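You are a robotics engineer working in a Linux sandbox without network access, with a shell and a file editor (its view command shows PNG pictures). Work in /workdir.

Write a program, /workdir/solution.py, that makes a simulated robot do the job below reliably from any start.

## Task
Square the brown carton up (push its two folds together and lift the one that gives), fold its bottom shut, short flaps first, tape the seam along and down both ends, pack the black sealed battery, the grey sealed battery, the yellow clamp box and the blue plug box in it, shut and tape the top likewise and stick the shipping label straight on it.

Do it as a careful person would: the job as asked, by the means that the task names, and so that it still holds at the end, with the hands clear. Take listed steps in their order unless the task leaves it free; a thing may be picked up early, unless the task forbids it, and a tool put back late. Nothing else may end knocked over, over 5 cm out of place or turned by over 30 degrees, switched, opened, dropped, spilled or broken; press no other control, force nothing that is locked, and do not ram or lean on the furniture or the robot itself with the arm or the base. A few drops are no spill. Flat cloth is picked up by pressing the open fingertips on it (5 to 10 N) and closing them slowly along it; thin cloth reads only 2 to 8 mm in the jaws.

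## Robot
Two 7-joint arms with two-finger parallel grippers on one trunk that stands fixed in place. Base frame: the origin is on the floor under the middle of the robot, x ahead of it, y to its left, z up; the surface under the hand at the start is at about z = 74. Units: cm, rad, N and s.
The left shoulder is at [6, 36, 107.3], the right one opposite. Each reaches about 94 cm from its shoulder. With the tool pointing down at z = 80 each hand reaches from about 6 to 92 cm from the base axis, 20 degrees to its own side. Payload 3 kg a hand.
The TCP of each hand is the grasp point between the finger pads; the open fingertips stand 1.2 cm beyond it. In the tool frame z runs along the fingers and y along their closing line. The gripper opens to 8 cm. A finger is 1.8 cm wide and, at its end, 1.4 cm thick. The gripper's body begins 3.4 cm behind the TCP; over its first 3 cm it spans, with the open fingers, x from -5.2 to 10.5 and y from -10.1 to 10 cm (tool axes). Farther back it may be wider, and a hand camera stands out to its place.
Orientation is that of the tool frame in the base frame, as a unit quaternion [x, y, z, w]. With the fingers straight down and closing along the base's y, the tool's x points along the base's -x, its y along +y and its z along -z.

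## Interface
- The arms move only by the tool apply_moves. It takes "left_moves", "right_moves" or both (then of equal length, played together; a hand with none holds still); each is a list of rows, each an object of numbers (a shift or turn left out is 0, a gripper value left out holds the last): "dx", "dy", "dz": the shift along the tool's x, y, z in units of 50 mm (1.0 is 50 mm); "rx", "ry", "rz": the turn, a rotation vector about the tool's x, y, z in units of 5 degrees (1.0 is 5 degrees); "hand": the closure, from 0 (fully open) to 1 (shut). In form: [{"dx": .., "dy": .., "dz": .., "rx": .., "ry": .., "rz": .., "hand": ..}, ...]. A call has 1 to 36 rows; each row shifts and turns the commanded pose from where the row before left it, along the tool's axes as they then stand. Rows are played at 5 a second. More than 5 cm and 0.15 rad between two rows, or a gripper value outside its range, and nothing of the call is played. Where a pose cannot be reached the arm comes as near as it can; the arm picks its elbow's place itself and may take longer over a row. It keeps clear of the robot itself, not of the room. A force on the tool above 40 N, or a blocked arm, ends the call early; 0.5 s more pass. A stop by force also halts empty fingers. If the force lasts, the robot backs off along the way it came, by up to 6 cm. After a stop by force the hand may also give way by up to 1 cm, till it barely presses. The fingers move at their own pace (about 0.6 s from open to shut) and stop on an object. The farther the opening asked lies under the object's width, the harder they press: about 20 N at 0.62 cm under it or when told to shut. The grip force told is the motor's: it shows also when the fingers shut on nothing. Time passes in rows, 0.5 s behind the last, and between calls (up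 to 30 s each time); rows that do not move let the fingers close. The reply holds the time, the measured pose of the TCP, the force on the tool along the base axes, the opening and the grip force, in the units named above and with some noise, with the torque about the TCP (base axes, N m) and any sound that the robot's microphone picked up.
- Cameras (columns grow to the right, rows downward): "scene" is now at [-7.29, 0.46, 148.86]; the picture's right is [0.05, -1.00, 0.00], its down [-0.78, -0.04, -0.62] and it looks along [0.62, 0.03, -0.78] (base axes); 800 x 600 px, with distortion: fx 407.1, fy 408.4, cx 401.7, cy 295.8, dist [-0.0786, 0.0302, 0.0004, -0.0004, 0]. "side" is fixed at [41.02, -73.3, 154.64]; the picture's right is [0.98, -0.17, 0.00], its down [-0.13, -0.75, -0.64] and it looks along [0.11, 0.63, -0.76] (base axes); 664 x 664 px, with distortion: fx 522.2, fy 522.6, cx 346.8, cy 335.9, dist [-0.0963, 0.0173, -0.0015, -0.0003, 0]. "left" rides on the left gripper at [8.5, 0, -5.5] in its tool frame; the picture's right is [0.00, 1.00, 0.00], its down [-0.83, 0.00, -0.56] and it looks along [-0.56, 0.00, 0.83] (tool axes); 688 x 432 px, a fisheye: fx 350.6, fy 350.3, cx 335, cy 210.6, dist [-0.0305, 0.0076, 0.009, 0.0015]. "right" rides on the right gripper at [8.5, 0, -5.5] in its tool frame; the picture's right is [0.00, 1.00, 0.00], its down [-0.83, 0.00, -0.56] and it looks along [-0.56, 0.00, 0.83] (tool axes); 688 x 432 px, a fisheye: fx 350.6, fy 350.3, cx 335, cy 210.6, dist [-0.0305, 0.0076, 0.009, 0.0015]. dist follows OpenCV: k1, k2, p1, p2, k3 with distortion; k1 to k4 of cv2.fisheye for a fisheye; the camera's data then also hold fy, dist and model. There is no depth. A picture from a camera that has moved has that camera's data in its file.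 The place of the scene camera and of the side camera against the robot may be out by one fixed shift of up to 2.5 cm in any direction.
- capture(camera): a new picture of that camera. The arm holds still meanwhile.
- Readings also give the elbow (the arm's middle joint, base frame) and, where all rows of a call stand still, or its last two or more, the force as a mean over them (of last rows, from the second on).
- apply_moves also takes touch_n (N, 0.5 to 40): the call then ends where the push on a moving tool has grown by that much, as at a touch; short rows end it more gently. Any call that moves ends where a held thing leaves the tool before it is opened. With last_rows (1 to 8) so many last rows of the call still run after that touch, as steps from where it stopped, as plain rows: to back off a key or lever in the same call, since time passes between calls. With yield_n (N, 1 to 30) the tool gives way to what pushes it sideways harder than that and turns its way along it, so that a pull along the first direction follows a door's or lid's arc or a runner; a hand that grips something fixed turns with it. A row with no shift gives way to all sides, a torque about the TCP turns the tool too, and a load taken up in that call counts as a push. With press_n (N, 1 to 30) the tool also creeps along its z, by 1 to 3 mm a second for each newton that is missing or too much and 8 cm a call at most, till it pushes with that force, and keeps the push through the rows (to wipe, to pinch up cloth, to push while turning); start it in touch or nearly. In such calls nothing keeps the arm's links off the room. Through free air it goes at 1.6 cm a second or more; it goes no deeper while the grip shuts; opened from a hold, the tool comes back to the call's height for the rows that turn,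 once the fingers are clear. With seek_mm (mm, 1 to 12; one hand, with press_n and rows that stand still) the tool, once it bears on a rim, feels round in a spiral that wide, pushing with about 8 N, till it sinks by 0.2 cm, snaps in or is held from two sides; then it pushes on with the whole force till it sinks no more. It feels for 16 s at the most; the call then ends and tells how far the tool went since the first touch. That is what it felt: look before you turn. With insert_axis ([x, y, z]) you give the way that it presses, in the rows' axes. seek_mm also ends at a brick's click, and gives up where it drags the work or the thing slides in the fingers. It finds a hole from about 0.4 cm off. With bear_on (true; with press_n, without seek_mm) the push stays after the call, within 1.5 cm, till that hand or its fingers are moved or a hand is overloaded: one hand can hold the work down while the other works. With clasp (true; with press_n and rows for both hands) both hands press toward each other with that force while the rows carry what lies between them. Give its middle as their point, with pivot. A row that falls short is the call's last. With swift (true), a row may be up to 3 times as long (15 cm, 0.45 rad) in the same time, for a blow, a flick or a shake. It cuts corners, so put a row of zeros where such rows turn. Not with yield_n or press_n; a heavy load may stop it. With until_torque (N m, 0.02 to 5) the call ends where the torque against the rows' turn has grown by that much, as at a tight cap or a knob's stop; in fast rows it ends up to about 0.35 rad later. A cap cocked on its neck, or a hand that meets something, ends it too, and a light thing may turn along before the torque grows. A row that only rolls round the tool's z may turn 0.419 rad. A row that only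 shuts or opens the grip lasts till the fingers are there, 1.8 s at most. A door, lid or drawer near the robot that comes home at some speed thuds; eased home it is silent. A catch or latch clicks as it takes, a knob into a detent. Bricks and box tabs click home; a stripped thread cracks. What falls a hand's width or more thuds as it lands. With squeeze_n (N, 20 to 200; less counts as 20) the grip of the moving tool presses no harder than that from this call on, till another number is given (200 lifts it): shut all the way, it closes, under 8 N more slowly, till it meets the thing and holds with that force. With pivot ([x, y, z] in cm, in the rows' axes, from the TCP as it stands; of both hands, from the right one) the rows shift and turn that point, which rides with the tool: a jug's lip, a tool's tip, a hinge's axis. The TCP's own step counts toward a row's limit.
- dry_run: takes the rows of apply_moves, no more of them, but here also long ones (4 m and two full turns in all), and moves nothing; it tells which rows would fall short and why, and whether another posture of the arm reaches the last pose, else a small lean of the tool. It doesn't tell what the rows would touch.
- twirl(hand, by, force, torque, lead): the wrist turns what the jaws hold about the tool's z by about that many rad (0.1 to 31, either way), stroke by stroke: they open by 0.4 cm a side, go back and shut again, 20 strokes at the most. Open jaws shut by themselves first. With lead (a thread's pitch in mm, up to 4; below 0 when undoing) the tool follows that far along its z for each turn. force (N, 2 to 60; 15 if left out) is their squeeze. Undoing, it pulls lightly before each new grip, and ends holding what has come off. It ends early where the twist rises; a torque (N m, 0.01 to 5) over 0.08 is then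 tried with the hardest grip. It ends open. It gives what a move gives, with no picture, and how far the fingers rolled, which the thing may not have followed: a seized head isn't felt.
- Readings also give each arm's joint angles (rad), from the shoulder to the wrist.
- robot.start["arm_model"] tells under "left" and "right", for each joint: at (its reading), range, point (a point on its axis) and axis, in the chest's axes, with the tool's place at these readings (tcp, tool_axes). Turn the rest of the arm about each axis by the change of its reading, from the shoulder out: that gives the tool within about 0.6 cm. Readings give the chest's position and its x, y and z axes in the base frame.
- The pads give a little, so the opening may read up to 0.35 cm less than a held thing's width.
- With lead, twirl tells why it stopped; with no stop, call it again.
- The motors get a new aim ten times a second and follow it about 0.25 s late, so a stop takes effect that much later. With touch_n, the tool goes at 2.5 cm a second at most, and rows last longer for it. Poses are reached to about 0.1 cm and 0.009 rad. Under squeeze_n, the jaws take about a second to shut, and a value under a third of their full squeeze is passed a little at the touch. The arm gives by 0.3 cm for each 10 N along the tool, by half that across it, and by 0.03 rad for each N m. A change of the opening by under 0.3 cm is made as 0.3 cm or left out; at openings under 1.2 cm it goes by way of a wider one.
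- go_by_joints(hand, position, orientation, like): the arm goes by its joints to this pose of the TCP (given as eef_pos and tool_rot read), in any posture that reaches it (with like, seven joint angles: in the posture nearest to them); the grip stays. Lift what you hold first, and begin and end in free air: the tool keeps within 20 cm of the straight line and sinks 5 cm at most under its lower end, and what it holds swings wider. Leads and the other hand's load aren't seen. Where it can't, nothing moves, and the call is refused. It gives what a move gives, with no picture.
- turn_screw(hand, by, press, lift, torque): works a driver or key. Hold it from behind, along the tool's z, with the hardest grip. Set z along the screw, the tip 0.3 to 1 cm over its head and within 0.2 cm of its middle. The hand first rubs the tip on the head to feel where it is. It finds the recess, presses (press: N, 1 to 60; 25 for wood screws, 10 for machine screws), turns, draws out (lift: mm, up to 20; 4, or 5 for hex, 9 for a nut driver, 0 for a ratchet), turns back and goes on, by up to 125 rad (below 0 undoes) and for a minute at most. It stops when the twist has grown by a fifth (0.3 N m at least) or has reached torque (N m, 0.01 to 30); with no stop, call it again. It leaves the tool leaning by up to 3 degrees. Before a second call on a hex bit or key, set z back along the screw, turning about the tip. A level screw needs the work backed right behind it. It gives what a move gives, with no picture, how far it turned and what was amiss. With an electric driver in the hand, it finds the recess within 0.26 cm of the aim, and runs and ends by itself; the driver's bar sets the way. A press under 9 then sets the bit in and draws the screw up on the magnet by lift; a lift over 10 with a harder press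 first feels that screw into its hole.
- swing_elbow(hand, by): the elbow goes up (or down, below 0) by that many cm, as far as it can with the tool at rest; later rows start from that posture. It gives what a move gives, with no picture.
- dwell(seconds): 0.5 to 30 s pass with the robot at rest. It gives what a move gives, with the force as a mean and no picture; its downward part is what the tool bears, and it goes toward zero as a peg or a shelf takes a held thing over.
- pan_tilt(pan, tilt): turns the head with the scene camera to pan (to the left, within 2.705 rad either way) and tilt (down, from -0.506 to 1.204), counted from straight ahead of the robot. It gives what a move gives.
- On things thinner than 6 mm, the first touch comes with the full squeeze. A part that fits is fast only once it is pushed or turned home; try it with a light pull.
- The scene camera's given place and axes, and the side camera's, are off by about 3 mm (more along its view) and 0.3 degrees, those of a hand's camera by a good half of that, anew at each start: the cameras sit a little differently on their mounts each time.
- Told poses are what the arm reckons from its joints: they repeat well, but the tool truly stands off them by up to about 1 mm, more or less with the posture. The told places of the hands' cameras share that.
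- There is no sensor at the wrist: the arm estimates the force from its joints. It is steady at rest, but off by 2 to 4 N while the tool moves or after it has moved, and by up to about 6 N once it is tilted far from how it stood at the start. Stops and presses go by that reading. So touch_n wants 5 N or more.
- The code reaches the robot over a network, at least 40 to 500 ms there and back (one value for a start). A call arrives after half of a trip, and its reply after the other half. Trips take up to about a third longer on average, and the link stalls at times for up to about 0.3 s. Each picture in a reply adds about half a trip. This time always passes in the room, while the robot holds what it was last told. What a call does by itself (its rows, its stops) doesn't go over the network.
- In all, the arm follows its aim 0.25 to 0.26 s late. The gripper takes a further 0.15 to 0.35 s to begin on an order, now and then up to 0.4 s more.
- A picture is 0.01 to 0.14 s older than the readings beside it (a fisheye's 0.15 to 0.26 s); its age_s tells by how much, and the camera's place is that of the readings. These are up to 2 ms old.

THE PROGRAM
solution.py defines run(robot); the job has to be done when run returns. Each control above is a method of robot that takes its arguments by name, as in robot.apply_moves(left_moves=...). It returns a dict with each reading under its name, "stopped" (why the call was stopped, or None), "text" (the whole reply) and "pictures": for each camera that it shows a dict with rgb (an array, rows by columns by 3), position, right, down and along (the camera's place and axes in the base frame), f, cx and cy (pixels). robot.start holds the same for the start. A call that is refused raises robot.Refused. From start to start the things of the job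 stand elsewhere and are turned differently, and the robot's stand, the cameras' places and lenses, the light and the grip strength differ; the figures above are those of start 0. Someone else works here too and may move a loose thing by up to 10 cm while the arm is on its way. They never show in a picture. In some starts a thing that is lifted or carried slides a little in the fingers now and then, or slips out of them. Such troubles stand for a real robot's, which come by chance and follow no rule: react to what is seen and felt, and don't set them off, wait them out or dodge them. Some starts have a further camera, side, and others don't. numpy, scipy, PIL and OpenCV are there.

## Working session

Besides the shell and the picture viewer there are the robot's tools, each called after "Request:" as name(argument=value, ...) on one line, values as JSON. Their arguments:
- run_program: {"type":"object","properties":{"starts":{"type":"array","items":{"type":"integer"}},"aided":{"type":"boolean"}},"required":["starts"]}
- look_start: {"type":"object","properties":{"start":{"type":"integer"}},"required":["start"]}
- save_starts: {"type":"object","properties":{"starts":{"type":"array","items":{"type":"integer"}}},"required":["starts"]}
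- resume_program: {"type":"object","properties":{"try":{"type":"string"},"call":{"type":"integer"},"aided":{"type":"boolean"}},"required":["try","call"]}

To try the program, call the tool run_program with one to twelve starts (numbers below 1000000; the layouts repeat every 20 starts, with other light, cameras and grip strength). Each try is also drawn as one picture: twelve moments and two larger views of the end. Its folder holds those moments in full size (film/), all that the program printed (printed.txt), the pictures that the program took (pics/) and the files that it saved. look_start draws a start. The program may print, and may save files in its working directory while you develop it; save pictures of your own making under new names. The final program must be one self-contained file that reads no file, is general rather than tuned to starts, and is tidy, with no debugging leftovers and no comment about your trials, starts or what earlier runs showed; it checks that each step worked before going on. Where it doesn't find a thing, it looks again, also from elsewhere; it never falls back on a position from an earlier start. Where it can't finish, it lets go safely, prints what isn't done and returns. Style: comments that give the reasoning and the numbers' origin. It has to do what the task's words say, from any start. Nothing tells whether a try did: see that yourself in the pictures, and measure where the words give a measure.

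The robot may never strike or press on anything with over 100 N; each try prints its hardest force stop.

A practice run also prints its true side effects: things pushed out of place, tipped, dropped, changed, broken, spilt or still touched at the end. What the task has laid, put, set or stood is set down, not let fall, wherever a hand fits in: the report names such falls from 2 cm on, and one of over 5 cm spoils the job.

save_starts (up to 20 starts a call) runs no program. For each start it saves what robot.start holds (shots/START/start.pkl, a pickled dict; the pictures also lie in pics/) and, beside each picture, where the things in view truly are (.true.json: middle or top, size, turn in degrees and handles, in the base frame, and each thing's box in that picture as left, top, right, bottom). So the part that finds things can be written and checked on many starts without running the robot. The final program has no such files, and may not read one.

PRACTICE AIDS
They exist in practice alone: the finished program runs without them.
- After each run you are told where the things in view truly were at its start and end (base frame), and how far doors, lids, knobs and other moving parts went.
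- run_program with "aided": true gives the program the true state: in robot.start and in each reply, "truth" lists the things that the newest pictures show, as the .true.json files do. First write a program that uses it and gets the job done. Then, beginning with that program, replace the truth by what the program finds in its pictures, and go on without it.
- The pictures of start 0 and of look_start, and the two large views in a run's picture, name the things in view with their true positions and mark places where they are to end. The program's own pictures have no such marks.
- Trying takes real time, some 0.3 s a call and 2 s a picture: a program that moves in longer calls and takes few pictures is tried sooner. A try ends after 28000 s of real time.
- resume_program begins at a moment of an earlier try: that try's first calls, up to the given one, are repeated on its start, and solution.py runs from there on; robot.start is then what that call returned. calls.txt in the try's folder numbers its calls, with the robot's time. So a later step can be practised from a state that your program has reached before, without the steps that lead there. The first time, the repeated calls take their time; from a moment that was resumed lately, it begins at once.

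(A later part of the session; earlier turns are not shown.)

```bash
cd /workdir && sed -n 1,480p p3_job.py
```

```text
# ------------------------------------------------------------------------------ room on the table
# A solid is a box (origin, axes, low corner, high corner); what moves among them is a cloud of points.

def solid(place, low, high, lean=0):
    return place.origin, place.axes @ rot(Y, lean), V(*low), V(*high)


def cloud(*boxes):
    """Points no more than 1.5 cm apart that fill these boxes."""
    return np.concatenate([np.stack(np.meshgrid(*[np.linspace(a, b, math.ceil((b - a) / 1.5) + 1)
                                                  for a, b in zip(low, high)]), -1).reshape(-1, 3)
                           for low, high in boxes])


def clearance(points, solids):
    least = 99.0
    for origin, axes, low, high in solids:
        local = (points - origin) @ axes
        out = np.maximum(low - local, local - high)
        least = min(least, (np.linalg.norm(np.maximum(out, 0), axis=1) + np.minimum(out.max(1), 0)).min())
    return least


def corners(solids):
    return np.concatenate([origin + block(low, high).reshape(-1, 3) @ axes.T for origin, axes, low, high in solids])


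def hand_cloud(pose, gap):
    """Fingers, their roots, the body, the camera with its bracket, and the wrist."""
    half = gap / 2
    return pose[0] + cloud(((-0.9, half, -2.1), (0.9, half + 1.4, 1.2)), ((-0.9, -half - 1.4, -2.1), (0.9, -half, 1.2)),
                           ((-1, -half - 2.6, -3.4), (1, half + 2.6, -2.1)), ((-2, -10.3, -8), (2, 10.3, -3.4)),
                           ((-5.2, -1.5, -8.5), (10.7, 1.5, -5)), ((-4.4, -4.4, -18), (4.4, 4.4, -11))) @ pose[1].T


# What the carton and the hands fill while it is squared and stood up (in the flat's frame),
# and while it is folded, taped and turned over (in the standing carton's).
SQUARING_ROOM = cloud(((-25, -14, 0), (29.5, 14, 1)), ((29, -11, 4), (35, 11, 10)), ((35, -3, 5), (38, 3, 10)),
                      ((-31, -10, 2), (-25, 10, 8)))
WORKING_ROOM = cloud(((-15, -13, 0), (15, 13, 7)), ((-11, -24, 3), (11, 24, 7)), ((13, -3, 4), (17, 3, 10)),
                     ((17, -3, 10), (25.5, 3, 21)))
FLAT_CLOUD = cloud(((-12, -13.7, 0.5), (29.1, 13.7, 0.5)))
SHOULDER = V(6, 36, 107.3)          # of the left arm, which handles the goods
EASY_REACH = 71                     # 9 cm under the arm's reach with the fingers down

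GRIP_DEPTH = 0.5                    # a shallow grip keeps the hand's body high in the narrow carton
FLOOR = 2 * BOARD                   # two layers of flaps
# The goods stand side by side across the carton. The hand is nearly as wide as the carton is long,
# so each is set down near the middle and shoved toward an end by the shut fingers, which then
# open as far as there is room. Name, end, the hand's lean, and that opening (None: no shove).
PACKING = (('yellow clamp box', 1, 8, OPEN), ('blue plug box', -1, 18, OPEN),
           ('black sealed battery', -1, 18, 0), ('grey sealed battery', 1, 0, None))
PACK_Y = -2.65                      # the hand's camera and its other side both clear the long walls

GUN_GRIP = V(-2.8, -1.83, 2.95)     # on the handle, with one finger against the roll
ROLLER = V(-17.0, -3.15, 0)         # the gun's roller in the tool's axes
ROLLER_RADIUS = 1.3
LABEL_AT = V(0, -4.2, 0)            # on one long flap, half a centimetre from the edge


class Job:
    def __init__(self, robot):
        self.robot, self.arms = robot, Arms(robot)
        self.shift = V(0, 0, 0)     # how far the scene camera stands off its told place
        self.edges = self.flat = self.gun = self.label = self.leaflet = None
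        self.items = {}             # the goods that are still on the table
        self.start = self.station = None        # where the flat is squared, and where the carton is worked on
        self.box, self.crease = None, ON_FLAPS

    # -------------------------------------------------------------------------- looking

    def view(self, camera):
        data = self.arms.take(self.robot.capture(camera=camera))['pictures'][camera]
        if camera == 'scene':
            return View(data, self.shift)
        return View(data, hand=(self.arms.pose(camera)[1], self.arms.gap(camera)))

    def park(self, hands=HANDS):
        """High and wide, where the arms hide nothing from the scene camera and have room to unwind."""
        poses = {hand: (V(42, 42 * SIDE[hand], TABLE + 36), rolled(hand, 45)) for hand in hands}
        self.arms.travel(36, OPEN, may_stop=True, **poses)
        for hand in hands:
            self.arms.unwind(hand, poses[hand])

    def watch(self, middle, hands=HANDS):
        """Pictures from both sides, 45 degrees from above, with the fingers 8 cm over the tallest flap."""
        self.arms.travel(34, OPEN, **{hand: look_pose(V(min(middle[0], 58) - 8, np.clip(middle[1], -8, 14) + 27 * SIDE[hand],
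                                                        TABLE + 44), middle, SIDE[hand] * Y) for hand in hands})
        return [self.view(hand) for hand in hands]

    def look_around(self):
        """Pictures from one place after another, for as long as the caller wants more."""
        self.park()
        yield self.view('scene')
        for hand, y in (('left', 30), ('right', -28), ('left', 5), ('left', 55), ('right', -52)):
            self.arms.travel(36, **{hand: look_pose(V(45, y, TABLE + 46), V(60, y, TABLE), -X)})
            yield self.view(hand)
            self.park()

    def find(self, name, search, first=None, least=0.55):
        """Searches the first picture and, if the thing doesn't fit well there, further ones."""
        best, best_fit = None, 0.0
        for view in itertools.chain([first] if first else [], self.look_around()):
            found, fit = search(view)
            if fit >= least:
                return found
            if fit > best_fit:
                best, best_fit = found, fit
        if best_fit < 0.7 * least:
            raise Trouble('the %s was not found' % name)
        return best

    def fixtures(self):
        """The things that have to stay where they are."""
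        solids = []
        if self.gun:
            hub = self.gun.point(HUB)
            solids += [solid(self.gun, (-15.4, -3.1, 0), (-1.6, -0.6, 4.5)), solid(self.gun, (8, -6.3, 0), (15.4, 0, 5.8))]
            solids += [solid(Place(hub[0], hub[1], yaw), (-5, -2.1, 0), (5, 2.1, 5.8)) for yaw in (0, 45, 90, 135)]
        if self.label:
            solids.append(solid(self.label, (-5.7, -5.9, 0), (8.3, 5.9, LABEL_HIGH)))
        if self.leaflet:
            solids.append(solid(self.leaflet, (0, -21, 0), (12, 21, 31), lean=30.6))
        return solids

    def goods(self, but=None):
        return [solid(item.place, -V(*item.size) * (0.5, 0.5, 0), V(*item.size) * (0.5, 0.5, 1) + TERMINALS * Z)
                for name, item in self.items.items() if name != but]

    def find_item(self, name, first=None):
        def search(view):
            within = on_table(self.edges, 1)
            for thing in self.fixtures()[:7]:
                within &= ~hidden_by(view, corners([thing]), 1)
            return search_item(view, name, within)

        self.items[name] = self.find(name, search, first, 0.5)

    def find_flat(self, first=None):
        self.flat = self.find('carton', lambda view: search_flat(view, on_table(self.edges, -8)), first, 0.4)

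    def see_flat(self):
        for _ in range(2):
            views = self.watch(self.flat.point(FLAT.mean((0, 1))))
            place, fit = match(views, 'brown', FLAT, [(self.flat.x, self.flat.y, self.flat.yaw)], (3, 3, 8))
            if fit > 0.5:
                self.flat = place
                return
            self.find_flat()
        raise Trouble('the flat carton was not seen clearly')

    def see_tube(self):
        """Updates the place of the lying carton, and returns the angle of its short walls."""
        views = self.watch(self.flat.point(6 * Z))
        rough = max((climb(lambda p: overlap(views, 'brown', tube(p)), (self.flat.x, self.flat.y, self.flat.yaw, angle),
                           (2, 2, 6, 10), 2) for angle in (10, 55, 90)), key=lambda found: found[1])[0]
        numbers, fit = refine(views, 'brown', tube, rough, (2, 2, 8, 10))
        if fit < 0.4:
            raise Trouble('the opened carton was not seen clearly')
        self.flat = Place(*numbers[:3])
        return numbers[3]

    def see_box(self, flaps=(0, 0, 0, 0), views=None):
        """Updates the place of the standing carton, and returns how far its flaps are folded in."""
        def shape(numbers):
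            return carton(numbers, self.crease)

        views = views or self.watch(self.box.point(self.crease * Z))
        start = (self.box.x, self.box.y, self.box.yaw, 0, *flaps)
        rough = climb(lambda p: overlap(views, 'brown', shape(p)), start, (2, 2, 6, 0, 0, 0, 0, 0), 2)[0]
        numbers, fit = refine(views, 'brown', shape, rough, (2, 2, 8, 3, 12, 12, 12, 12), (2, 1.2, 0.8, 0.5, 0.35))
        if fit < 0.45:
            raise Trouble('the carton does not stand as it should')
        self.box = Place(*numbers[:3])
        return numbers[4:]

    def survey(self):
        self.arms.take(self.robot.pan_tilt(pan=0.0, tilt=0.9))
        self.park()
        scene = self.view('scene')
        self.edges = self.find('table', lambda view: (table_edges(view), float(table_edges(view) is not None)), scene)
        self.find_flat(scene)
        rough = self.flat
        self.see_flat()
        # The hands' cameras stand where they are told to, so the carton shows the scene camera's shift.
        faces = self.flat.point(FLAT)
        shift, fit = refine([scene], 'brown', lambda p: faces - p, self.flat.origin - rough.origin, (3, 3, 3),
                            (3, 2, 1, 0.6, 0.4))
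        if fit > 0.4 and np.linalg.norm(shift) < 4:
            self.shift, scene.eye = shift, scene.eye + shift
            self.edges = table_edges(scene) or self.edges
        self.gun = self.find('tape gun', lambda view: search_gun(view, on_table(self.edges, 1)), scene)
        self.label = self.find('label', lambda view: search_label(view, on_table(self.edges, 1)), scene)
        leaflet, fit = search_leaflet(scene, self.edges)
        # If the card isn't made out, the hands keep off the strip at the table's back where it could stand.
        self.leaflet = leaflet if fit > 0.3 else Place(self.edges[1] - 30, 0, 0)
        for name in GOODS:
            self.find_item(name, scene)

    # -------------------------------------------------------------------------- handling the goods

    def choose_grip(self, name):
        """The grip from above with the least slant that is in reach and clear of everything else."""
        item, ways = self.items[name], []
        middle = item.place.point((item.size[2] - GRIP_DEPTH) * Z)
        outward = np.sign(item.place.local(middle + middle - SHOULDER)[:2] + 1e-9)
        others = self.fixtures() + self.goods(but=name)
        for pitch, lean, end in itertools.product((0, 16, 30, -16), (0, 12), (1, -1)):
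            axes = item.place.axes @ rot(Y, -pitch * outward[0]) @ rot(X, lean * outward[1]) @ frame(-Z, end * X)
            roll = swing_and_roll('left', axes)[1]
            room = clearance(hand_cloud((middle, axes), item.size[1] + 2.4), others)
            if -60 < roll < 165 and room > -0.3:
                ways.append((abs(pitch) + 2 * lean + abs(roll - 45) / 20 + 40 * max(0, 1 - room), (middle, axes)))
        for _, grip in sorted(ways, key=lambda way: way[0]):
            if self.arms.reaches('left', way_over('left', self.arms.aim['left'], backed(grip, 11), 16) + [grip]):
                return grip
        raise Trouble('the %s cannot be reached' % name)

    def still_there(self, name):
        """Looks with the left hand's camera; if the item has gone, finds it anew."""
        view, before = self.view('left'), self.items[name].place
        item, fit = see_item([view], name, [(before.x, before.y, before.yaw)])
        if fit < 0.55:
            self.find_item(name, view)
            return False
        item.place = Place(item.place.x, item.place.y, before.yaw + wrap(item.place.yaw - before.yaw, 180))
        self.items[name] = item
        return item.place.apart(before) < 2.5 and abs(item.place.yaw - before.yaw) < 15

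    def holds(self, item):
        return abs(self.arms.gap('left') - item.size[1]) < 0.7

    def pick(self, name, height):
        """Takes an item with the left hand and lifts it; returns the grip in the item's own frame."""
        for _ in range(6):
            grip, before = self.choose_grip(name), self.items[name].place
            self.arms.travel(height, OPEN, left=backed(grip, 11))
            if not self.still_there(name):
                continue
            item = self.items[name]
            local = V(0, 0, item.size[2] - GRIP_DEPTH), before.axes.T @ grip[1]
            grip = item.place(*local)
            self.arms.go(left=backed(grip, 4.5), gap=min(OPEN, item.size[1] + 2.4))
            if not self.arms.go(left=grip, step=0.5, touch_n=12):
                self.arms.jaws(0, 'left', squeeze_n=60 if 'battery' in name else 20)     # the boxes are thin card
                if self.holds(item):
                    self.arms.go(left=shifted(grip, 8 * Z), step=2)
                    if self.holds(item):
                        return local
            self.arms.jaws(min(OPEN, item.size[1] + 2.4), 'left')
            self.arms.go(left=backed(grip, 11))
        raise Trouble('the %s could not be picked up' % name)

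    def kept_free(self, route=()):
        """The cells of the plan that the carton and the hands need."""
        busy = footprint(self.station.point(WORKING_ROOM), 1.5)
        if self.box is None:
            busy |= footprint(self.start.point(SQUARING_ROOM), 1.5)
            busy |= footprint(self.start.point(cloud(((-14, -16, 0), (14, 16, 0)))), 1)
        for place in route:
            busy |= footprint(place.point(FLAT), 2)
        return busy

    def free_spots(self, name, busy):
        """Places left of the station, clear of all else, where the open fingers fit round the item."""
        long, wide = self.items[name].size[:2]
        bodies = ~on_table(self.edges, 2)
        for thing in self.fixtures() + self.goods(but=name):
            bodies |= footprint(corners([thing]))
        busy = busy | bodies
        for other in self.items.values():
            if other.name != name:
                busy |= footprint(other.place.point([(0, side * (other.size[1] / 2 + 3.5), 0) for side in (1, -1)]), 1)
        near = (np.linalg.norm(PLAN - SHOULDER[:2], axis=2) < EASY_REACH) & (PLAN[..., 1] > self.station.y + 17)
        near &= PLAN[..., 0] > 32   # nearer than that the elbow is folded to its stop
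        spots = []
        for yaw in (0, 90):
            free = near.copy()
            for mask, size in ((busy, (long + 1.5, wide + 1.5)), (bodies, (4, wide + 8))):
                cells = np.ceil(2 * V(*size)).astype(int)[::1 if yaw == 0 else -1]
                free &= cv2.dilate(mask.astype(np.uint8), np.ones(cells, np.uint8)) == 0
            spots += [Place(x, y, yaw) for x, y in PLAN[::2, ::2][free[::2, ::2]]]
        # Filling up from the corner next to the station leaves the most room for the next one.
        return sorted(spots, key=lambda spot: math.hypot(spot.x - self.station.x - 10, spot.y - self.station.y - 25))

    def set_aside(self, name, local, busy):
        item, others = self.items[name], self.fixtures() + self.goods(but=name)
        tried = []
        for spot in self.free_spots(name, busy):
            for place in (spot, Place(spot.x, spot.y, spot.yaw + 180)):
                grip = place(*local)
                if (not -60 < swing_and_roll('left', grip[1])[1] < 135
                        or any(place.apart(other) < 4 and place.yaw == other.yaw for other in tried)):
                    continue
                tried.append(place)
                way = way_over('left', self.arms.aim['left'], shifted(grip, 2 * Z), 13 if self.box is None else 27)
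                if clearance(hand_cloud(grip, item.size[1] + 2.4), others) < 0.8 or not self.arms.reaches('left', way):
                    continue
                self.arms.go(left=way, step=3.5)
                if self.holds(item):
                    self.arms.go(left=grip, step=0.4, touch_n=10)
                    self.arms.jaws(min(OPEN, item.size[1] + 2.4), 'left')
                    self.arms.go(left=shifted(grip, 8 * Z))
                    item.place = place
                else:
                    self.find_item(name)
                return
        self.arms.go(left=item.place(*local), step=0.5, touch_n=10)
        self.arms.jaws(OPEN, 'left')
        raise Trouble('there is no room for the %s' % name)

    # -------------------------------------------------------------------------- making room

    def choose_station(self):
        """Both arms work best 52 cm ahead and a little to the left; the fixtures may ask for more."""
        fixtures = self.fixtures()

        def first_clear(places, room):
            rooms = [min(1.0, clearance(place.point(room), fixtures)) for place in places]
            return places[int(np.argmax(rooms))]

        xs = [x for x in (52, 51, 50, 49, 48) if x > self.edges[0] + 14] or [self.edges[0] + 14]
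        self.station = first_clear([Place(x, y, 0) for y in range(7, 15) for x in xs], WORKING_ROOM)
        self.start = first_clear([Place(self.station.x, y, -90) for y in range(13, 26)], SQUARING_ROOM)

    def drag_route(self):
        """The flat's way to its start, bowed as little as it takes to pass the fixtures and stay on the table."""
        fixtures, (front, back, _, _) = self.fixtures(), self.edges
        turn = wrap(self.start.yaw - self.flat.yaw)

        def route(bow):
            return [Place(*(self.flat.origin * (1 - t) + self.start.origin * t + bow * sin(180 * t))[:2],
                          self.flat.yaw + turn * t) for t in np.linspace(0, 1, 13)]

        def cost(bow):
            places = route(bow)[1:]
            tight = sum(max(0, 1.5 - clearance(place.point(FLAT_CLOUD), fixtures)) for place in places)
            over = sum(max(0, front + 6 - x, x - 76) for place in places for x in place.point([-9 * X, 11 * X])[:, 0])
            return np.linalg.norm(bow) + 20 * (tight + over)

        return route(min((V(x, y, 0) for x in range(-9, 10, 3) for y in range(-3, 19, 3)), key=cost))

    def clear_way(self, route):
        """Moves the goods out of the carton's way, and to where the left hand can later take them."""
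        busy = self.kept_free(route)

        def in_the_way(item):
            return ((footprint(item.faces()) & busy).any() or item.place.y < self.station.y + 17
                    or np.linalg.norm((item.place.origin - SHOULDER)[:2]) > EASY_REACH + 4)

        for moved in range(10):
            names = [name for name, item in self.items.items() if in_the_way(item)]
            if not names:
                return moved
            # Those on the left go first, since they may stand where the others are to go.
            name = max(names, key=lambda name: self.items[name].place.y)
            self.set_aside(name, self.pick(name, 16), busy)
        raise Trouble('the goods could not be moved out of the way')

    def drag(self, route):
        """Both hands press on the flat with about 8 N and slide it, 55 degrees at most with one hold."""
        route = [place for place in route if abs(place.yaw - self.flat.yaw) <= 55]
        yaw = wrap(route[len(route) // 2].yaw)
        ahead = 1 if abs(wrap(yaw + 90)) < 120 else -1      # the left hand takes the point that lies further left
        line = wrap(yaw + 90 * (1 - ahead) + 90) - 90
        # The cameras point away from each other, unless that asks too much of a wrist.
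        axes = {'left': frame(-Z, ahead * (-X if line > -135 else X)), 'right': frame(-Z, ahead * (X if line < -45 else -X))}
        spots = {hand: V(1 - 10 * ahead * SIDE[hand], 0, 0) for hand in HANDS}
        self.arms.travel(22, OPEN, **{hand: self.flat(spots[hand] + 3.2 * Z, axes[hand]) for hand in HANDS})
        for hand in HANDS:
            self.arms.one(hand, self.flat(spots[hand] + 1.0 * Z, axes[hand]), step=0.3, touch_n=7)
            spots[hand][2] = min(self.arms.pose(hand)[0][2] - TABLE, 2.6) - 0.35
        self.arms.go(**{hand: [place(spots[hand], axes[hand]) for place in route] for hand in HANDS}, step=1.5, turn=3)
        self.arms.go(**{hand: shifted(self.arms.aim[hand], 3 * Z) for hand in HANDS}, step=1.5)
        self.flat = route[-1]

    def lay_out_flat(self):
        for _ in range(7):
            self.choose_station()
            route = self.drag_route()
            if self.clear_way(route):
                self.see_flat()
            elif self.flat.apart(self.start) < 1.5 and abs(wrap(self.flat.yaw + 90)) < 3:
                return
            else:
                self.drag(route)
                self.see_flat()
        raise Trouble('the flat carton could not be moved into place')

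    # -------------------------------------------------------------------------- squaring

    def push_folds(self, angle):
        """The left fingers stop the lower fold, the right ones push the upper one and lift it.

        Folded card springs back by about 42 degrees if it has been held a while, and by far more
        if not, so the walls are held at 135 degrees before they are let go at 90.
        """
        flat, arms = self.flat, self.arms

        def stop(lean, u=-12.5, high=0.12):
            return flat(V(u, 0, high + 1.8 * sin(lean)), frame(slant(X, lean), -X), TIP_AFT)

        def pusher(u, high, lean=12):
            return flat(V(u, 0, high), frame(slant(-X, lean), -X), TIP_FORE)

        def on_fold(deg, rise, squeeze):
            """Where the upper fold lies at that angle (the walls are 24 and 17 long between their creases)."""
            reach = V(24 + 17 * cos(deg), 0, 17 * sin(deg))
            u, _, high = rot(Y, -rise) @ (reach - squeeze * unit(reach))
            return pusher(u - 12.6, high + 0.48, 12 - 0.17 * max(0, deg - 40))

        if angle < 15:
            arms.travel(16, 6.4, left=stop(5, -13.4, 1.2), right=pusher(30.6, 2))
            arms.go(left=[stop(5, -13.4), stop(5, -12.3)], right=[pusher(30.4, 1.1), pusher(29.6, 1.1)], step=1)
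            arms.go(right=[on_fold(*point) for point in ((2, 0, 0), (2, 0, 0.4), (4, 0.5, 0.7), (8, 1, 0.7), (14, 2, 0.6),
                                                         (22, 2, 0.4), (30, 2, 0.3))], step=0.5)
        else:
            arms.travel(26, 6.4, left=stop(28, -15, 1.2), right=on_fold(angle - 5, 0, -3))
            arms.go(left=stop(28), right=on_fold(angle - 5, 0, -1), step=1)
        # The left hand leans away as its wall comes up.
        rest = [point for point in ((40, 1, 12), (50, 1, 20), (60, 1, 26), (70, 0.7, 28), (76, 0.4, 28), (81, 0, 28))
                if point[0] > angle]
        arms.go(left=[stop(lean if angle < 15 else 28) for _, _, lean in rest],
                right=[on_fold(deg, rise, 0) for deg, rise, _ in rest], step=1.5, turn=5)
        expected = arms.aim['right'][0][2]
        arms.bear('right', 10, rows=4)
        held = arms.aim['right']
        arms.go(left=[stop(28, -14, 1), stop(20, -30, 22)], step=3, turn=7)
        if held[0][2] < expected - 1.2:                     # the fingers found no carton under them
            return

        def arc(deg, lift):
            return shifted(held, flat.axes @ V(17 * (cos(deg) - cos(81)), 0, 17 * (sin(deg) - sin(81)) + lift))

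        arms.go(right=[arc(deg, 0.15 * (deg > 100)) for deg in (*range(85, 131, 5), 132)], step=1.5)
        arms.wait(12)
        arms.go(right=[arc(deg, 0.25) for deg in range(130, 89, -5)] + [arc(90, 0.6), arc(90, 1.2), arc(90, 3)], step=1.5)

    def square(self):
        angle = 0
        for _ in range(4):
            if angle < 15:
                self.lay_out_flat()
            self.push_folds(angle)
            angle = self.see_tube()
            if 80 < angle < 105:
                return
            if angle < 15:
                self.see_flat()
        raise Trouble('the carton does not stay square')

    def turn_over(self, place, half, wide, below, above, rolls, slopes):
        """Clasps the carton between the open fingertips and turns it about the place's y.

        The walls are `half` from the middle; the carton reaches `wide` ahead and behind, and
        `below` and `above` the hands. The hands roll and slope from the first number to the second.
        """
        arms, whole = self.arms, rolls[1] - rolls[0]

        def hands(deg, off, lift):
            slope = slopes[0] + (slopes[1] - slopes[0]) * deg / whole
            high = wide * sin(deg) + max(below * cos(deg), -above * cos(deg)) + lift
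            return {hand: place(V(0, side * (half + off + 0.9 * abs(sin(slope))), high),
                                rot(Y, rolls[0] + deg) @ frame(-side * Y, Z) @ rot(Y, -slope), TIP)
                    for hand, side in SIDE.items()}

        def squeeze():
            return (arms.force('left') - arms.force('right')) @ place.axes[:, 1] / 2

        self.park()
        arms.travel(32, 7.2, **hands(0, 5.5, 5))
        arms.go(**hands(0, 1.0, 0), step=2)
        free, off = squeeze(), -0.4                         # each arm gives 0.4 cm to 13 N
        for _ in range(4):
            arms.go(**hands(0, off, 0), step=0.4)
            if squeeze() - free > 8:
                break
            off -= 0.2
```

```bash
cd /workdir && sed -n 480,900p p3_job.py
```

```text
            off -= 0.2
        else:
            arms.go(**hands(0, 5.5, 5), step=2)
            raise Trouble('the hands did not get hold of the carton')
        poses = [hands(deg, off, 1.3) for deg in range(0, whole + 1, 15)]
        arms.go(**{hand: [pose[hand] for pose in poses] for hand in HANDS}, step=2, turn=5)
        poses = [hands(whole, off, 0.1), hands(whole, 0.8, 0.1)]
        arms.go(**{hand: [pose[hand] for pose in poses] for hand in HANDS}, step=0.4)
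        arms.go(**hands(whole, 5.5, 5), step=2)
        self.park()

    def stand_up(self):
        """A quarter turn brings the bottom's flaps, which point at the robot, to the top."""
        flat = self.flat
        self.turn_over(Place(flat.x, flat.y, flat.yaw + 90), 12.35, 13.6, 8.85, 8.85, (-20, 70), (15, 15))
        self.box, self.crease = Place(flat.x, flat.y, flat.yaw + 180), ON_FLAPS
        self.see_box()

    def turn_upright(self):
        self.turn_over(self.box, 8.85, 12.35, 11.2, 7.6, (-180, 0), (-30, 22))
        self.crease = ON_BOTTOM
        self.see_box()

    # -------------------------------------------------------------------------- folding

    def on_long_flap(self, hand, out=0, radius=6.9, box=None):
        """The pose that pinches that hand's long flap, which leans out by that angle.

        The hands take opposite ends, their cameras turned away from each other.
        """
        side = SIDE[hand]
        turn = rot(X, -side * out)
        return (box or self.box)(V(6 if side > 0 else -8, side * SHORT, self.crease + BOARD) + radius * turn @ Z,
                                 turn @ frame(-Z, side * X))

    def spread_flap(self, hold):
        """Carries the carton onto the station by both long flaps, which keeps it square. The right
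        hand then bends its flap outward, so that it stays out of the way, and holds it at `hold`."""
        arms, box, station = self.arms, self.box, self.station
        arms.travel(self.crease + 14, 4.5, **{hand: self.on_long_flap(hand, 0, 12) for hand in HANDS})
        arms.go(**{hand: self.on_long_flap(hand) for hand in HANDS}, step=1.5)
        arms.jaws(0, *HANDS, squeeze_n=60)
        if not all(0.1 < arms.gap(hand) < 0.8 for hand in HANDS):
            arms.jaws(4.5, *HANDS)
            raise Trouble('the fingers missed a flap')
        turn = wrap(station.yaw - box.yaw)
        route = [Place(*(box.origin * (1 - t) + station.origin * t)[:2], box.yaw + turn * t) for t in np.linspace(0, 1, 7)]
        arms.go(**{hand: [shifted(self.on_long_flap(hand, box=place), 0.6 * Z) for place in route]
                   + [self.on_long_flap(hand, box=station)] for hand in HANDS}, step=2, turn=5)
        self.box = station
        arms.go(right=[self.on_long_flap('right', out) for out in (16, 32, 48, 64)], step=1, turn=4)
        arms.wait(6)
        arms.go(right=[self.on_long_flap('right', out) for out in ((64 + hold) / 2, hold)], step=1, turn=4)
        arms.jaws(3.2, 'left')
        arms.go(left=self.on_long_flap('left', 0, 14))

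    def release_flap(self, hold):
        self.arms.go(right=[self.on_long_flap('right', out) for out in ((hold + 34) / 2, 34)], step=1, turn=4)
        self.arms.jaws(3.2, 'right')
        self.arms.go(right=self.on_long_flap('right', 34, 14))

    def fold(self):
        """Folds the short flaps in and the long ones over them.

        The carton is light, so a flap is led by a fingertip on its edge: that push goes down into
        the table, where one against its face would tip the carton. Each is held a moment to set.
        """
        spread = self.see_box((0, -32, 0, 0))[1]
        arms, box, short, long = self.arms, self.box, self.crease, self.crease + BOARD

        def short_edge(end, deg, radius=FLAP, dz=0):
            return box(V(end * (LONG - radius * sin(deg)), 0, short + radius * cos(deg) + dz), frame(slant(Y, 20), Y), TIP_AFT)

        def on_both_short(high, y=-2.8):
            return box(V(0, y, short + high), frame(slant(Y, 25), Y), TIP_AFT)

        def left_edge(deg, radius=FLAP, dz=-0.3):
            return box(V(-9.5, SHORT - radius * sin(deg), long + radius * cos(deg) + dz),
                       frame(slant(heading(-35), 20), -heading(-35)), TIP_FORE)

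        def on_left_flap(high, y):
            return box(V(-2, y, long + BOARD / 2 + high), frame(slant(-Y, 30), Y), TIP_FORE)

        def behind_right_flap(deg, radius):
            return box(V(4, radius * sin(deg) - SHORT - BOARD / 2 * cos(deg), long + radius * cos(deg) + BOARD / 2 * sin(deg)),
                       frame(slant(Y, 50), Y), TIP_FORE if deg < 40 else TIP_AFT)

        arms.travel(short + 16, 0, left=box(V(-4, 24, short + 18), rolled('left', 45)), right=short_edge(1, 0, 12))
        for end in (1, -1):
            arms.go(right=[short_edge(end, 0, 12), short_edge(end, 0, 9.3)], step=3)
            arms.go(right=[short_edge(end, deg, dz=-0.3) for deg in (0, 5, 10, 20, 30, 45, 60, 75, 90, 100, 108)], step=0.8)
            arms.wait(3)
            arms.go(right=[short_edge(end, *point) for point in ((90,), (70,), (50, 10), (30, 13))], step=1.5)
        # The open fingers hold both short flaps down until the left long one has come over them.
        arms.go(right=[on_both_short(12), on_both_short(5)], gap=OPEN, step=3)
        arms.go(right=on_both_short(-0.2), step=1)
        arms.go(left=[left_edge(0, 13), left_edge(0, 9.5)], step=3)
        arms.go(left=[left_edge(deg) for deg in (0, 5, 10, 20, 30, 44)], step=0.8)
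        out = min(-50, spread - 16)
        arms.go(right=[on_both_short(6, -4.8), on_both_short(14, -10.8), behind_right_flap(out, 14)], step=4)
        arms.jaws(2.4, 'right')
        arms.go(left=[left_edge(deg) for deg in (52, 60, 70, 80)] + [left_edge(89, 8.4, 0.1)],
                right=[behind_right_flap(out, radius) for radius in (14, 14, 14, 10, 7.2)], step=0.8)
        arms.wait(4)
        # The left hand moves onto its flap's face and presses the carton down while the last flap is pushed over.
        arms.go(left=[left_edge(70, FLAP, 0.2), left_edge(50, 9, 0.3), left_edge(40, 13), on_left_flap(11, 6),
                      on_left_flap(6, 3.5)], step=3)
        arms.go(left=[on_left_flap(3, 3.5), on_left_flap(0.2, 3)], step=0.8)
        arms.bear('left', 16)
        arms.go(right=[behind_right_flap(deg, 6.8 if deg < 50 else 6) for deg in (-35, -15, 0, 15, 30, 45, 60, 75, 88)], step=1)
        arms.wait(6)
        arms.settle('left')
        arms.go(left=[on_left_flap(*point) for point in ((1, 3), (3, 3.5), (6, 5), (9, 7), (12, 9))],
                right=[behind_right_flap(*point) for point in ((70, 6), (52, 6), (30, 7), (10, 10), (0, 16))], step=2)
        if min(self.see_box((50, 50, 89, 89))[:2]) < 35:
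            raise Trouble('the long flaps do not stay folded')

    def fold_bottom(self):
        self.spread_flap(34)
        self.release_flap(34)
        self.fold()

    # -------------------------------------------------------------------------- taping

    def take_gun(self):
        arms = self.arms
        for _ in range(5):
            # Tilted toward the roll, the camera has the handle and the hub in one picture.
            arms.travel(self.crease + 12, OPEN, right=look_pose(self.gun.point((-14, -2, 30)), self.gun.point((-4, -1, 3)),
                                                                -self.gun.axes[:, 0]))
            view, before = self.view('right'), self.gun
            place, fit = match([view], 'red', GUN, [(before.x, before.y, before.yaw)])
            self.gun = place if fit > 0.55 else self.find('tape gun', lambda view: search_gun(view, on_table(self.edges)), view)
            if fit <= 0.55 or place.apart(before) > 3:
                continue
            # On the handle alone a weak grip is prised open by 4 N at the roller. So the fingers
            # slide along it until one of them bears on the roll, which they push 0.8 cm ahead.
            short = self.gun(GUN_GRIP - 2 * X, DOWN)
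            arms.travel(12, 5.5, right=shifted(short, 4 * Z))
            if not arms.go(right=short, step=0.5, touch_n=12):
                arms.jaws(2.7, 'right')
                self.gun = Place(*self.gun.point(0.8 * X)[:2], self.gun.yaw)
                arms.go(right=self.gun(GUN_GRIP, DOWN), step=0.4)
                arms.jaws(0, 'right', squeeze_n=85)
                if abs(arms.gap('right') - 2.2) < 0.5:
                    self.view('right')
                    return
                arms.jaws(4, 'right')
            arms.go(right=[short, shifted(short, 10 * Z)], step=2)
        raise Trouble('the tape gun could not be picked up')

    def raising_gun(self):
        """From the gun lying to the gun upright, with its head on the table all the way.

        Held out level it would turn in the fingers by its own weight; upright it can't. Its head
        may lie under the label's free end, so it is first swung aside.
        """
        def rim(axes):
            """From the TCP to the lowest point of the roller."""
            return axes @ (ROLLER + GUN_GRIP[2] * Z) - ROLLER_RADIUS * unit(Z - axes[2, 2] * axes[:, 2])

        way = [self.gun(GUN_GRIP + 0.7 * Z, rot(Z, swung) @ rot(Y, 2) @ DOWN) for swung in (0, 22)]
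        position, level = way[-1]
        turn = Rotation.from_matrix(level.T @ frame(Y, V(-sin(30), 0, cos(30)))).as_rotvec()
        for part in np.arange(1, 17) / 16:
            axes = level @ Rotation.from_rotvec(turn * part).as_matrix()
            way.append((position + rim(level) - rim(axes) + max(0, 6 * part - 4.5) * Z, axes))
        return way

    def return_gun(self):
        grip, way = self.gun(GUN_GRIP, DOWN), self.raising_gun()[::-1]
        self.arms.go(right=[shifted(way[0], 14 * Z), shifted(way[0], 2 * Z)], step=3.5)
        self.arms.go(right=way, step=1.6, turn=6)
        self.arms.go(right=grip, step=0.3, touch_n=10)
        self.arms.jaws(3.6, 'right')
        self.arms.go(right=[self.gun(GUN_GRIP + by, DOWN) for by in (-1.2 * X, -1.2 * X + 12 * Z)], step=2.5)

    def roller(self, x, high, lean, y=0):
        """The pose with the roller there; `lean` turns the handle from upright toward the robot."""
        return self.box(V(x, y, high), frame(Y, V(-sin(lean), 0, cos(lean))), ROLLER)

    def roller_at(self):
        position, axes = self.arms.pose('right')
        return self.box.local(position + axes @ ROLLER)

    def feel(self, start, toward, lean, give, most):
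        """Steps the roller toward the carton until it lags its aim by `give`, or has gone `most`.

        The wrist's give is a finer gauge than the force that the arm estimates. A weak grip is
        prised open before the wrist gives that much; it then presses as hard as it can.
        Returns the last aim, and whether the give was reached.
        """
        def lag():
            return (aim - self.roller_at()) @ toward

        aim, gone = start, 0.0
        free = lag()
        while gone < most and lag() - free < give:
            gone = min(most, gone + max(0.2, give + 0.1 - (lag() - free)))
            aim = start + gone * toward
            self.arms.go(right=self.roller(aim[0], aim[2], lean), step=0.4)
        return aim, lag() - free >= give

    def touch(self, start, toward, give):
        aim, met = self.feel(start, toward, 8, give, 3.5)
        if not met:
            raise Trouble('the roller did not meet the carton')
        return aim

    def run_tape(self):
        """Up the far wall, along the seam toward the robot, and down the near wall."""
        arms, box, top = self.arms, self.box, self.crease + 1.5 * BOARD
        wall = LONG + BOARD / 2 + ROLLER_RADIUS

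        def on_both_flaps(high):
            return box(V(-7.5, 0, top + high), frame(slant(heading(-52), 33), -heading(-52)), TIP_FORE)

        def beside_seam(high):
            return box(V(-2, 6.3, top + high), frame(slant(-Y, 38), Y), TIP_FORE)

        arms.travel(top + 12, OPEN, left=on_both_flaps(7))
        arms.go(left=on_both_flaps(0.3), step=0.8)
        arms.bear('left', 16)
        arms.go(right=self.raising_gun(), step=1.6, turn=6)
        self.view('right')
        arms.go(right=[shifted(arms.aim['right'], 14 * Z), self.roller(17, 17, 8, -24), self.roller(17, 17, 8),
                       self.roller(wall + 1.6, top - 6, 8)], step=3)
        touching = self.touch(V(wall + 1.6, 0, top - 6), -X, 0.25)
        corner = self.roller_at()[0] - ROLLER_RADIUS
        # The tape's end takes hold under 5 N, at 0.1 cm of give a newton; then it is heard to unroll.
        for give, most in ((0.42, 2.2), (0.6, 2.7), (0.8, 3.2)):
            arms.go(right=self.roller(touching[0], top - 6, 8), step=0.5)
            far = self.feel(touching, -X, 8, give, most)[0][0]
            arms.go(right=self.roller(far, top - 0.5, 8), step=0.6)
            if 'rip' in arms.heard:
                break
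            arms.go(right=[self.roller(wall + 1.6, top - depth, 8) for depth in (0.5, 6)], step=1)
        else:
            raise Trouble('the tape does not take hold')
        arms.go(right=[self.roller(corner + 0.6, top + 0.9, 8), self.roller(corner + 0.2, top + 1.6, 8),
                       self.roller(corner - 0.6, top + 1.8, 8)], step=0.6)
        high = self.touch(V(corner - 0.6, 0, top + 1.8), -Z, 0.2)[2]
        arms.go(right=self.roller(3.5, high, 8), step=0.7)
        # A third of the seam is taped and holds; the left hand makes way.
        arms.settle('left')
        arms.go(left=[shifted(arms.aim['left'], 3 * Z), shifted(arms.aim['left'], 5 * Z + 6 * Y), beside_seam(4)], step=2)
        arms.settle('left')
        arms.go(left=beside_seam(0.3), step=1)
        arms.bear('left', 14)
        # The blade trails the roller and bites once the gun stands within 55 degrees of the near wall.
        near = corner - 2 * LONG - BOARD
        arms.go(right=[self.roller(-5, high, 22), self.roller(near, high + 0.05, 55), self.roller(near - 1.0, high - 0.1, 60),
                       self.roller(near - 1.8, high - 1.0, 65), self.roller(near - 1.9, top - 1.5, 65)], step=0.7, turn=3)
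        x = self.feel(V(near - 1.9, 0, top - 1.5), X, 65, 0.35, 1.7)[0][0]
        sagged = 2 * top - 1.5 - self.roller_at()[2]        # the aim that puts the roller level with the top
        for depth, lean in itertools.product((5.9, 6.3, 5.4), (62, 43, 41, 39)):
            arms.go(right=self.roller(x, sagged - depth, lean), step=0.7, turn=3)
            if 'snap' in arms.heard and lean < 50:
                break
        arms.go(right=[self.roller(x - 2, top - 5.5, 42), self.roller(x - 4, top - 3, 35), self.roller(-18, top + 3, 35, -4)], step=1)
        arms.settle('left')
        arms.go(left=[shifted(arms.aim['left'], by) for by in (5 * Z, 8 * Z + 12 * Y, 8 * Z + 16 * Y)],
                right=[self.roller(-16, top + 5, 35, -8), self.roller(-9, top + 7, 25, -17), self.roller(10, 18, 8, -24)], step=3.5)

    def taped(self):
        """Looks at the seam and at 4.5 cm of each end wall below it."""
        top, shares = self.crease + 1.5 * BOARD, []
        self.see_box((90, 90, 90, 90))
        self.arms.travel(top + 12, **{hand: self.box(V(16 * end, 3 * end, top + 10), frame(-Z, end * X)) for hand, end in SIDE.items()})
        for hand, end in SIDE.items():
            view = self.view(hand)
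            for line in ([(end * x, 0, top) for x in range(12)], [(end * (LONG + BOARD / 2), 0, top - z) for z in np.arange(1, 4.6, 0.5)]):
                shares.append(view.share('tape', self.box.point([V(*line) + y * Y for y in (-0.9, 0.9)])))
        LOG('# tape', np.round(shares, 2))
        return not any(share < 0.7 for share in shares)

    def tape(self):
        for _ in range(1):
            self.park()
            self.take_gun()
            self.run_tape()
            self.return_gun()
            self.park()
            if self.taped():
                return

    # -------------------------------------------------------------------------- packing

    def put_in(self, item, end, lean, opening):
        arms, (_, wide, high) = self.arms, item.size

        def inside(x, height, lean=0, y=PACK_Y):
            return self.box(V(x, y, height), rot(Y, -lean) @ frame(-Z, Y))

        # As far toward the end as the hand's body (10.3 to each side, 3.4 up) stays 0.4 cm off the wall.
        x = end * (11.6 - 10.3 * cos(lean) + 3.4 * sin(lean))
        down = FLOOR + (high - GRIP_DEPTH) * cos(lean) + wide / 2 * sin(lean)
        above, low = FLOOR + high + TERMINALS + 2, 4.1
        arms.go(left=way_over('left', arms.aim['left'], inside(0, 27, y=-3.5), 27), step=4)
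        if not self.holds(item):
            return False
        arms.go(left=[inside(0, 12, y=-3.5), inside(end * 0.8, above + 1.5), inside(x, down + 2, end * lean)], step=2, turn=5)
        arms.go(left=inside(x, down - 0.05, end * lean), step=0.4, touch_n=12)
        # Opening slowly lets a leaning item settle onto its base.
        arms.go(left=[(*arms.aim['left'], gap) for gap in np.linspace(wide, min(OPEN, wide + (3 if lean else 1)), 4)])
        arms.go(left=[inside(x, above + 0.6, end * lean), inside(-end * 0.9, above)], step=1, turn=5)
        if opening is not None:
            arms.jaws(0, 'left')
            if lean > 10:
                arms.go(left=inside(-end * 0.9, low), step=1)
            else:       # it stands too near the middle for upright fingers to get behind it
                arms.go(left=[inside(-end * 3.1, above - 0.4, -end * 20), inside(-end * 3.1, low + 1.1, -end * 20)], step=1, turn=5)
                arms.go(left=inside(-end, low + 0.7), step=0.5, turn=4)
            arms.go(left=inside(end * 1.3, low, -4 if lean > 10 else 0), step=0.6, turn=4)
            if opening:
                arms.go(left=[(*arms.aim['left'], gap) for gap in np.linspace(0.8, opening, 10)])
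                arms.jaws(4, 'left')
        arms.go(left=[inside(0, above), inside(0, 11, y=-3.3), inside(0, 27, y=-3.3)], step=3)
        return True

    def pack(self):
        self.spread_flap(52)
        self.see_box((0, -52, 0, 0), self.watch(self.box.point(self.crease * Z), ['left']) + [self.view('scene')])
        for name, end, lean, opening in PACKING:
            for _ in range(4):
                local = self.pick(name, 27)
                if abs(local[1][2, 0]) > 0.1:               # taken at a slant, it would not go in upright
                    self.set_aside(name, local, self.kept_free())
                elif self.put_in(self.items[name], end, lean, opening):
                    del self.items[name]
                    self.view('left')
                    break
                else:
                    self.find_item(name)
            else:
                raise Trouble('the %s could not be packed' % name)
        self.release_flap(52)

    # -------------------------------------------------------------------------- labelling

    @staticmethod
    def on_label_end(place, deg, gap, lean, lift=0.0):
        """The inner finger's pad at the label's near end, while that end is bent up by `deg`.

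        The end stands 3.8 cm out over the feeder's lip. The place is that of the label's middle.
        """
        axes = frame(slant(X, lean), -Y)
        across = X * cos(lean) + Z * sin(lean)
        return (*place(V(-1.9 - 3.8 * cos(deg), 0, 3.8 * sin(deg) + lift) + gap / 2 * across + 0.4 * axes[:, 2], axes), gap)

    def take_label(self):
        arms = self.arms
        for _ in range(4):
            arms.travel(24, OPEN, right=look_pose(self.label.point((-9, -3, 30)), self.label.point((0, 0, LABEL_HIGH)), -X - Y))
            view, before = self.view('right'), self.label
            place, fit = see_label([view], [(before.x, before.y, before.yaw)])
            self.label = place if fit > 0.55 else self.find('label', lambda view: search_label(view, on_table(self.edges)), view)
            if fit > 0.55 and place.apart(before) < 3:
                break
        else:
            raise Trouble('the label was not seen clearly')

        def end(deg, gap):
            return self.on_label_end(self.label, deg, gap, 27, LABEL_HIGH)

        forward = self.label.axes[:, 0]
        arms.travel(16, 4.2, right=shifted(end(0, 4.2), 4 * Z - 3 * forward))
        arms.go(right=[shifted(end(0, 4.2), -3 * forward), shifted(end(0, 4.2), 0.1 * forward)], step=1)
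        arms.go(right=[shifted(end(deg, 4.2), 0.1 * forward) for deg in (15, 30)], step=0.5)
        arms.go(right=[end(*point) for point in ((40, 3.2), (50, 2.2), (58, 1.2), (63, 0.3), (63, 0), (63, 0))])
        arms.jaws(0, 'right', squeeze_n=40)
        held = arms.aim['right']
        arms.go(right=[shifted(held, ahead * forward + up * Z) for ahead, up in ((1, 2), (2, 5), (2, 9), (0, 14))], step=1.2)
        self.view('right')

    def stick_label(self):
        arms, top = self.arms, self.crease + 1.5 * BOARD
        self.park()
        self.take_label()
        place = Place(*self.box.point(LABEL_AT)[:2], self.box.yaw)

        def hanging(x, high, lean):
            return place(V(x, 0, top + high), frame(slant(X, lean), -Y))

        # The far end touches first, and the rest is rolled down from it.
        arms.go(right=hanging(1, 13, 40), step=3)
        self.view('right')
        arms.go(right=[hanging(0, 8, 40), hanging(-2.5, 5.5, 35), hanging(-3.5, 3.3, 27)], step=1)
        arms.go(right=[self.on_label_end(place, *point, top) for point in
                       ((63, 1.5, 24), (63, 3, 19), (60, 4.5, 14), (56, 6, 9), (52, 7.5, 4), (48, 7.5, 0), (42, 7.5, -4))])
        arms.go(right=self.on_label_end(place, 33, 7.5, -4, top), step=0.2)
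        # The outer finger presses the label down at its far end, in its middle and at its near end.
        pressing = arms.aim['right']
        for back in (0, 3.8, 7.5):
            spot = shifted(pressing, -back * place.axes[:, 0])
            if back:
                arms.go(right=[shifted(arms.aim['right'], 0.7 * Z), shifted(spot, 0.5 * Z)], step=0.5)
            arms.go(right=shifted(spot, -1.0 * Z), step=0.15, touch_n=10)
        arms.go(right=hanging(0, 14, 0), step=3)
        self.see_box((90, 90, 90, 90))

    # -------------------------------------------------------------------------- the whole

    def steps(self):
        return [('finding the things', self.survey), ('squaring the carton up', self.square),
                ('standing it up', self.stand_up), ('folding the bottom', self.fold_bottom),
                ('taping the bottom', self.tape), ('turning the carton over', self.turn_upright),
                ('packing it', self.pack), ('folding the top', self.fold), ('taping the top', self.tape),
                ('sticking the label on', self.stick_label)]


def run(robot):
    job = Job(robot)
    steps = job.steps()
    for done, (_, step) in enumerate(steps):
        try:
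            step()
        except (Trouble, robot.Refused) as why:
            print('Stopped: %s. Not done: %s.' % (why, ', '.join(name for name, _ in steps[done:])))
            return
    job.park()
```

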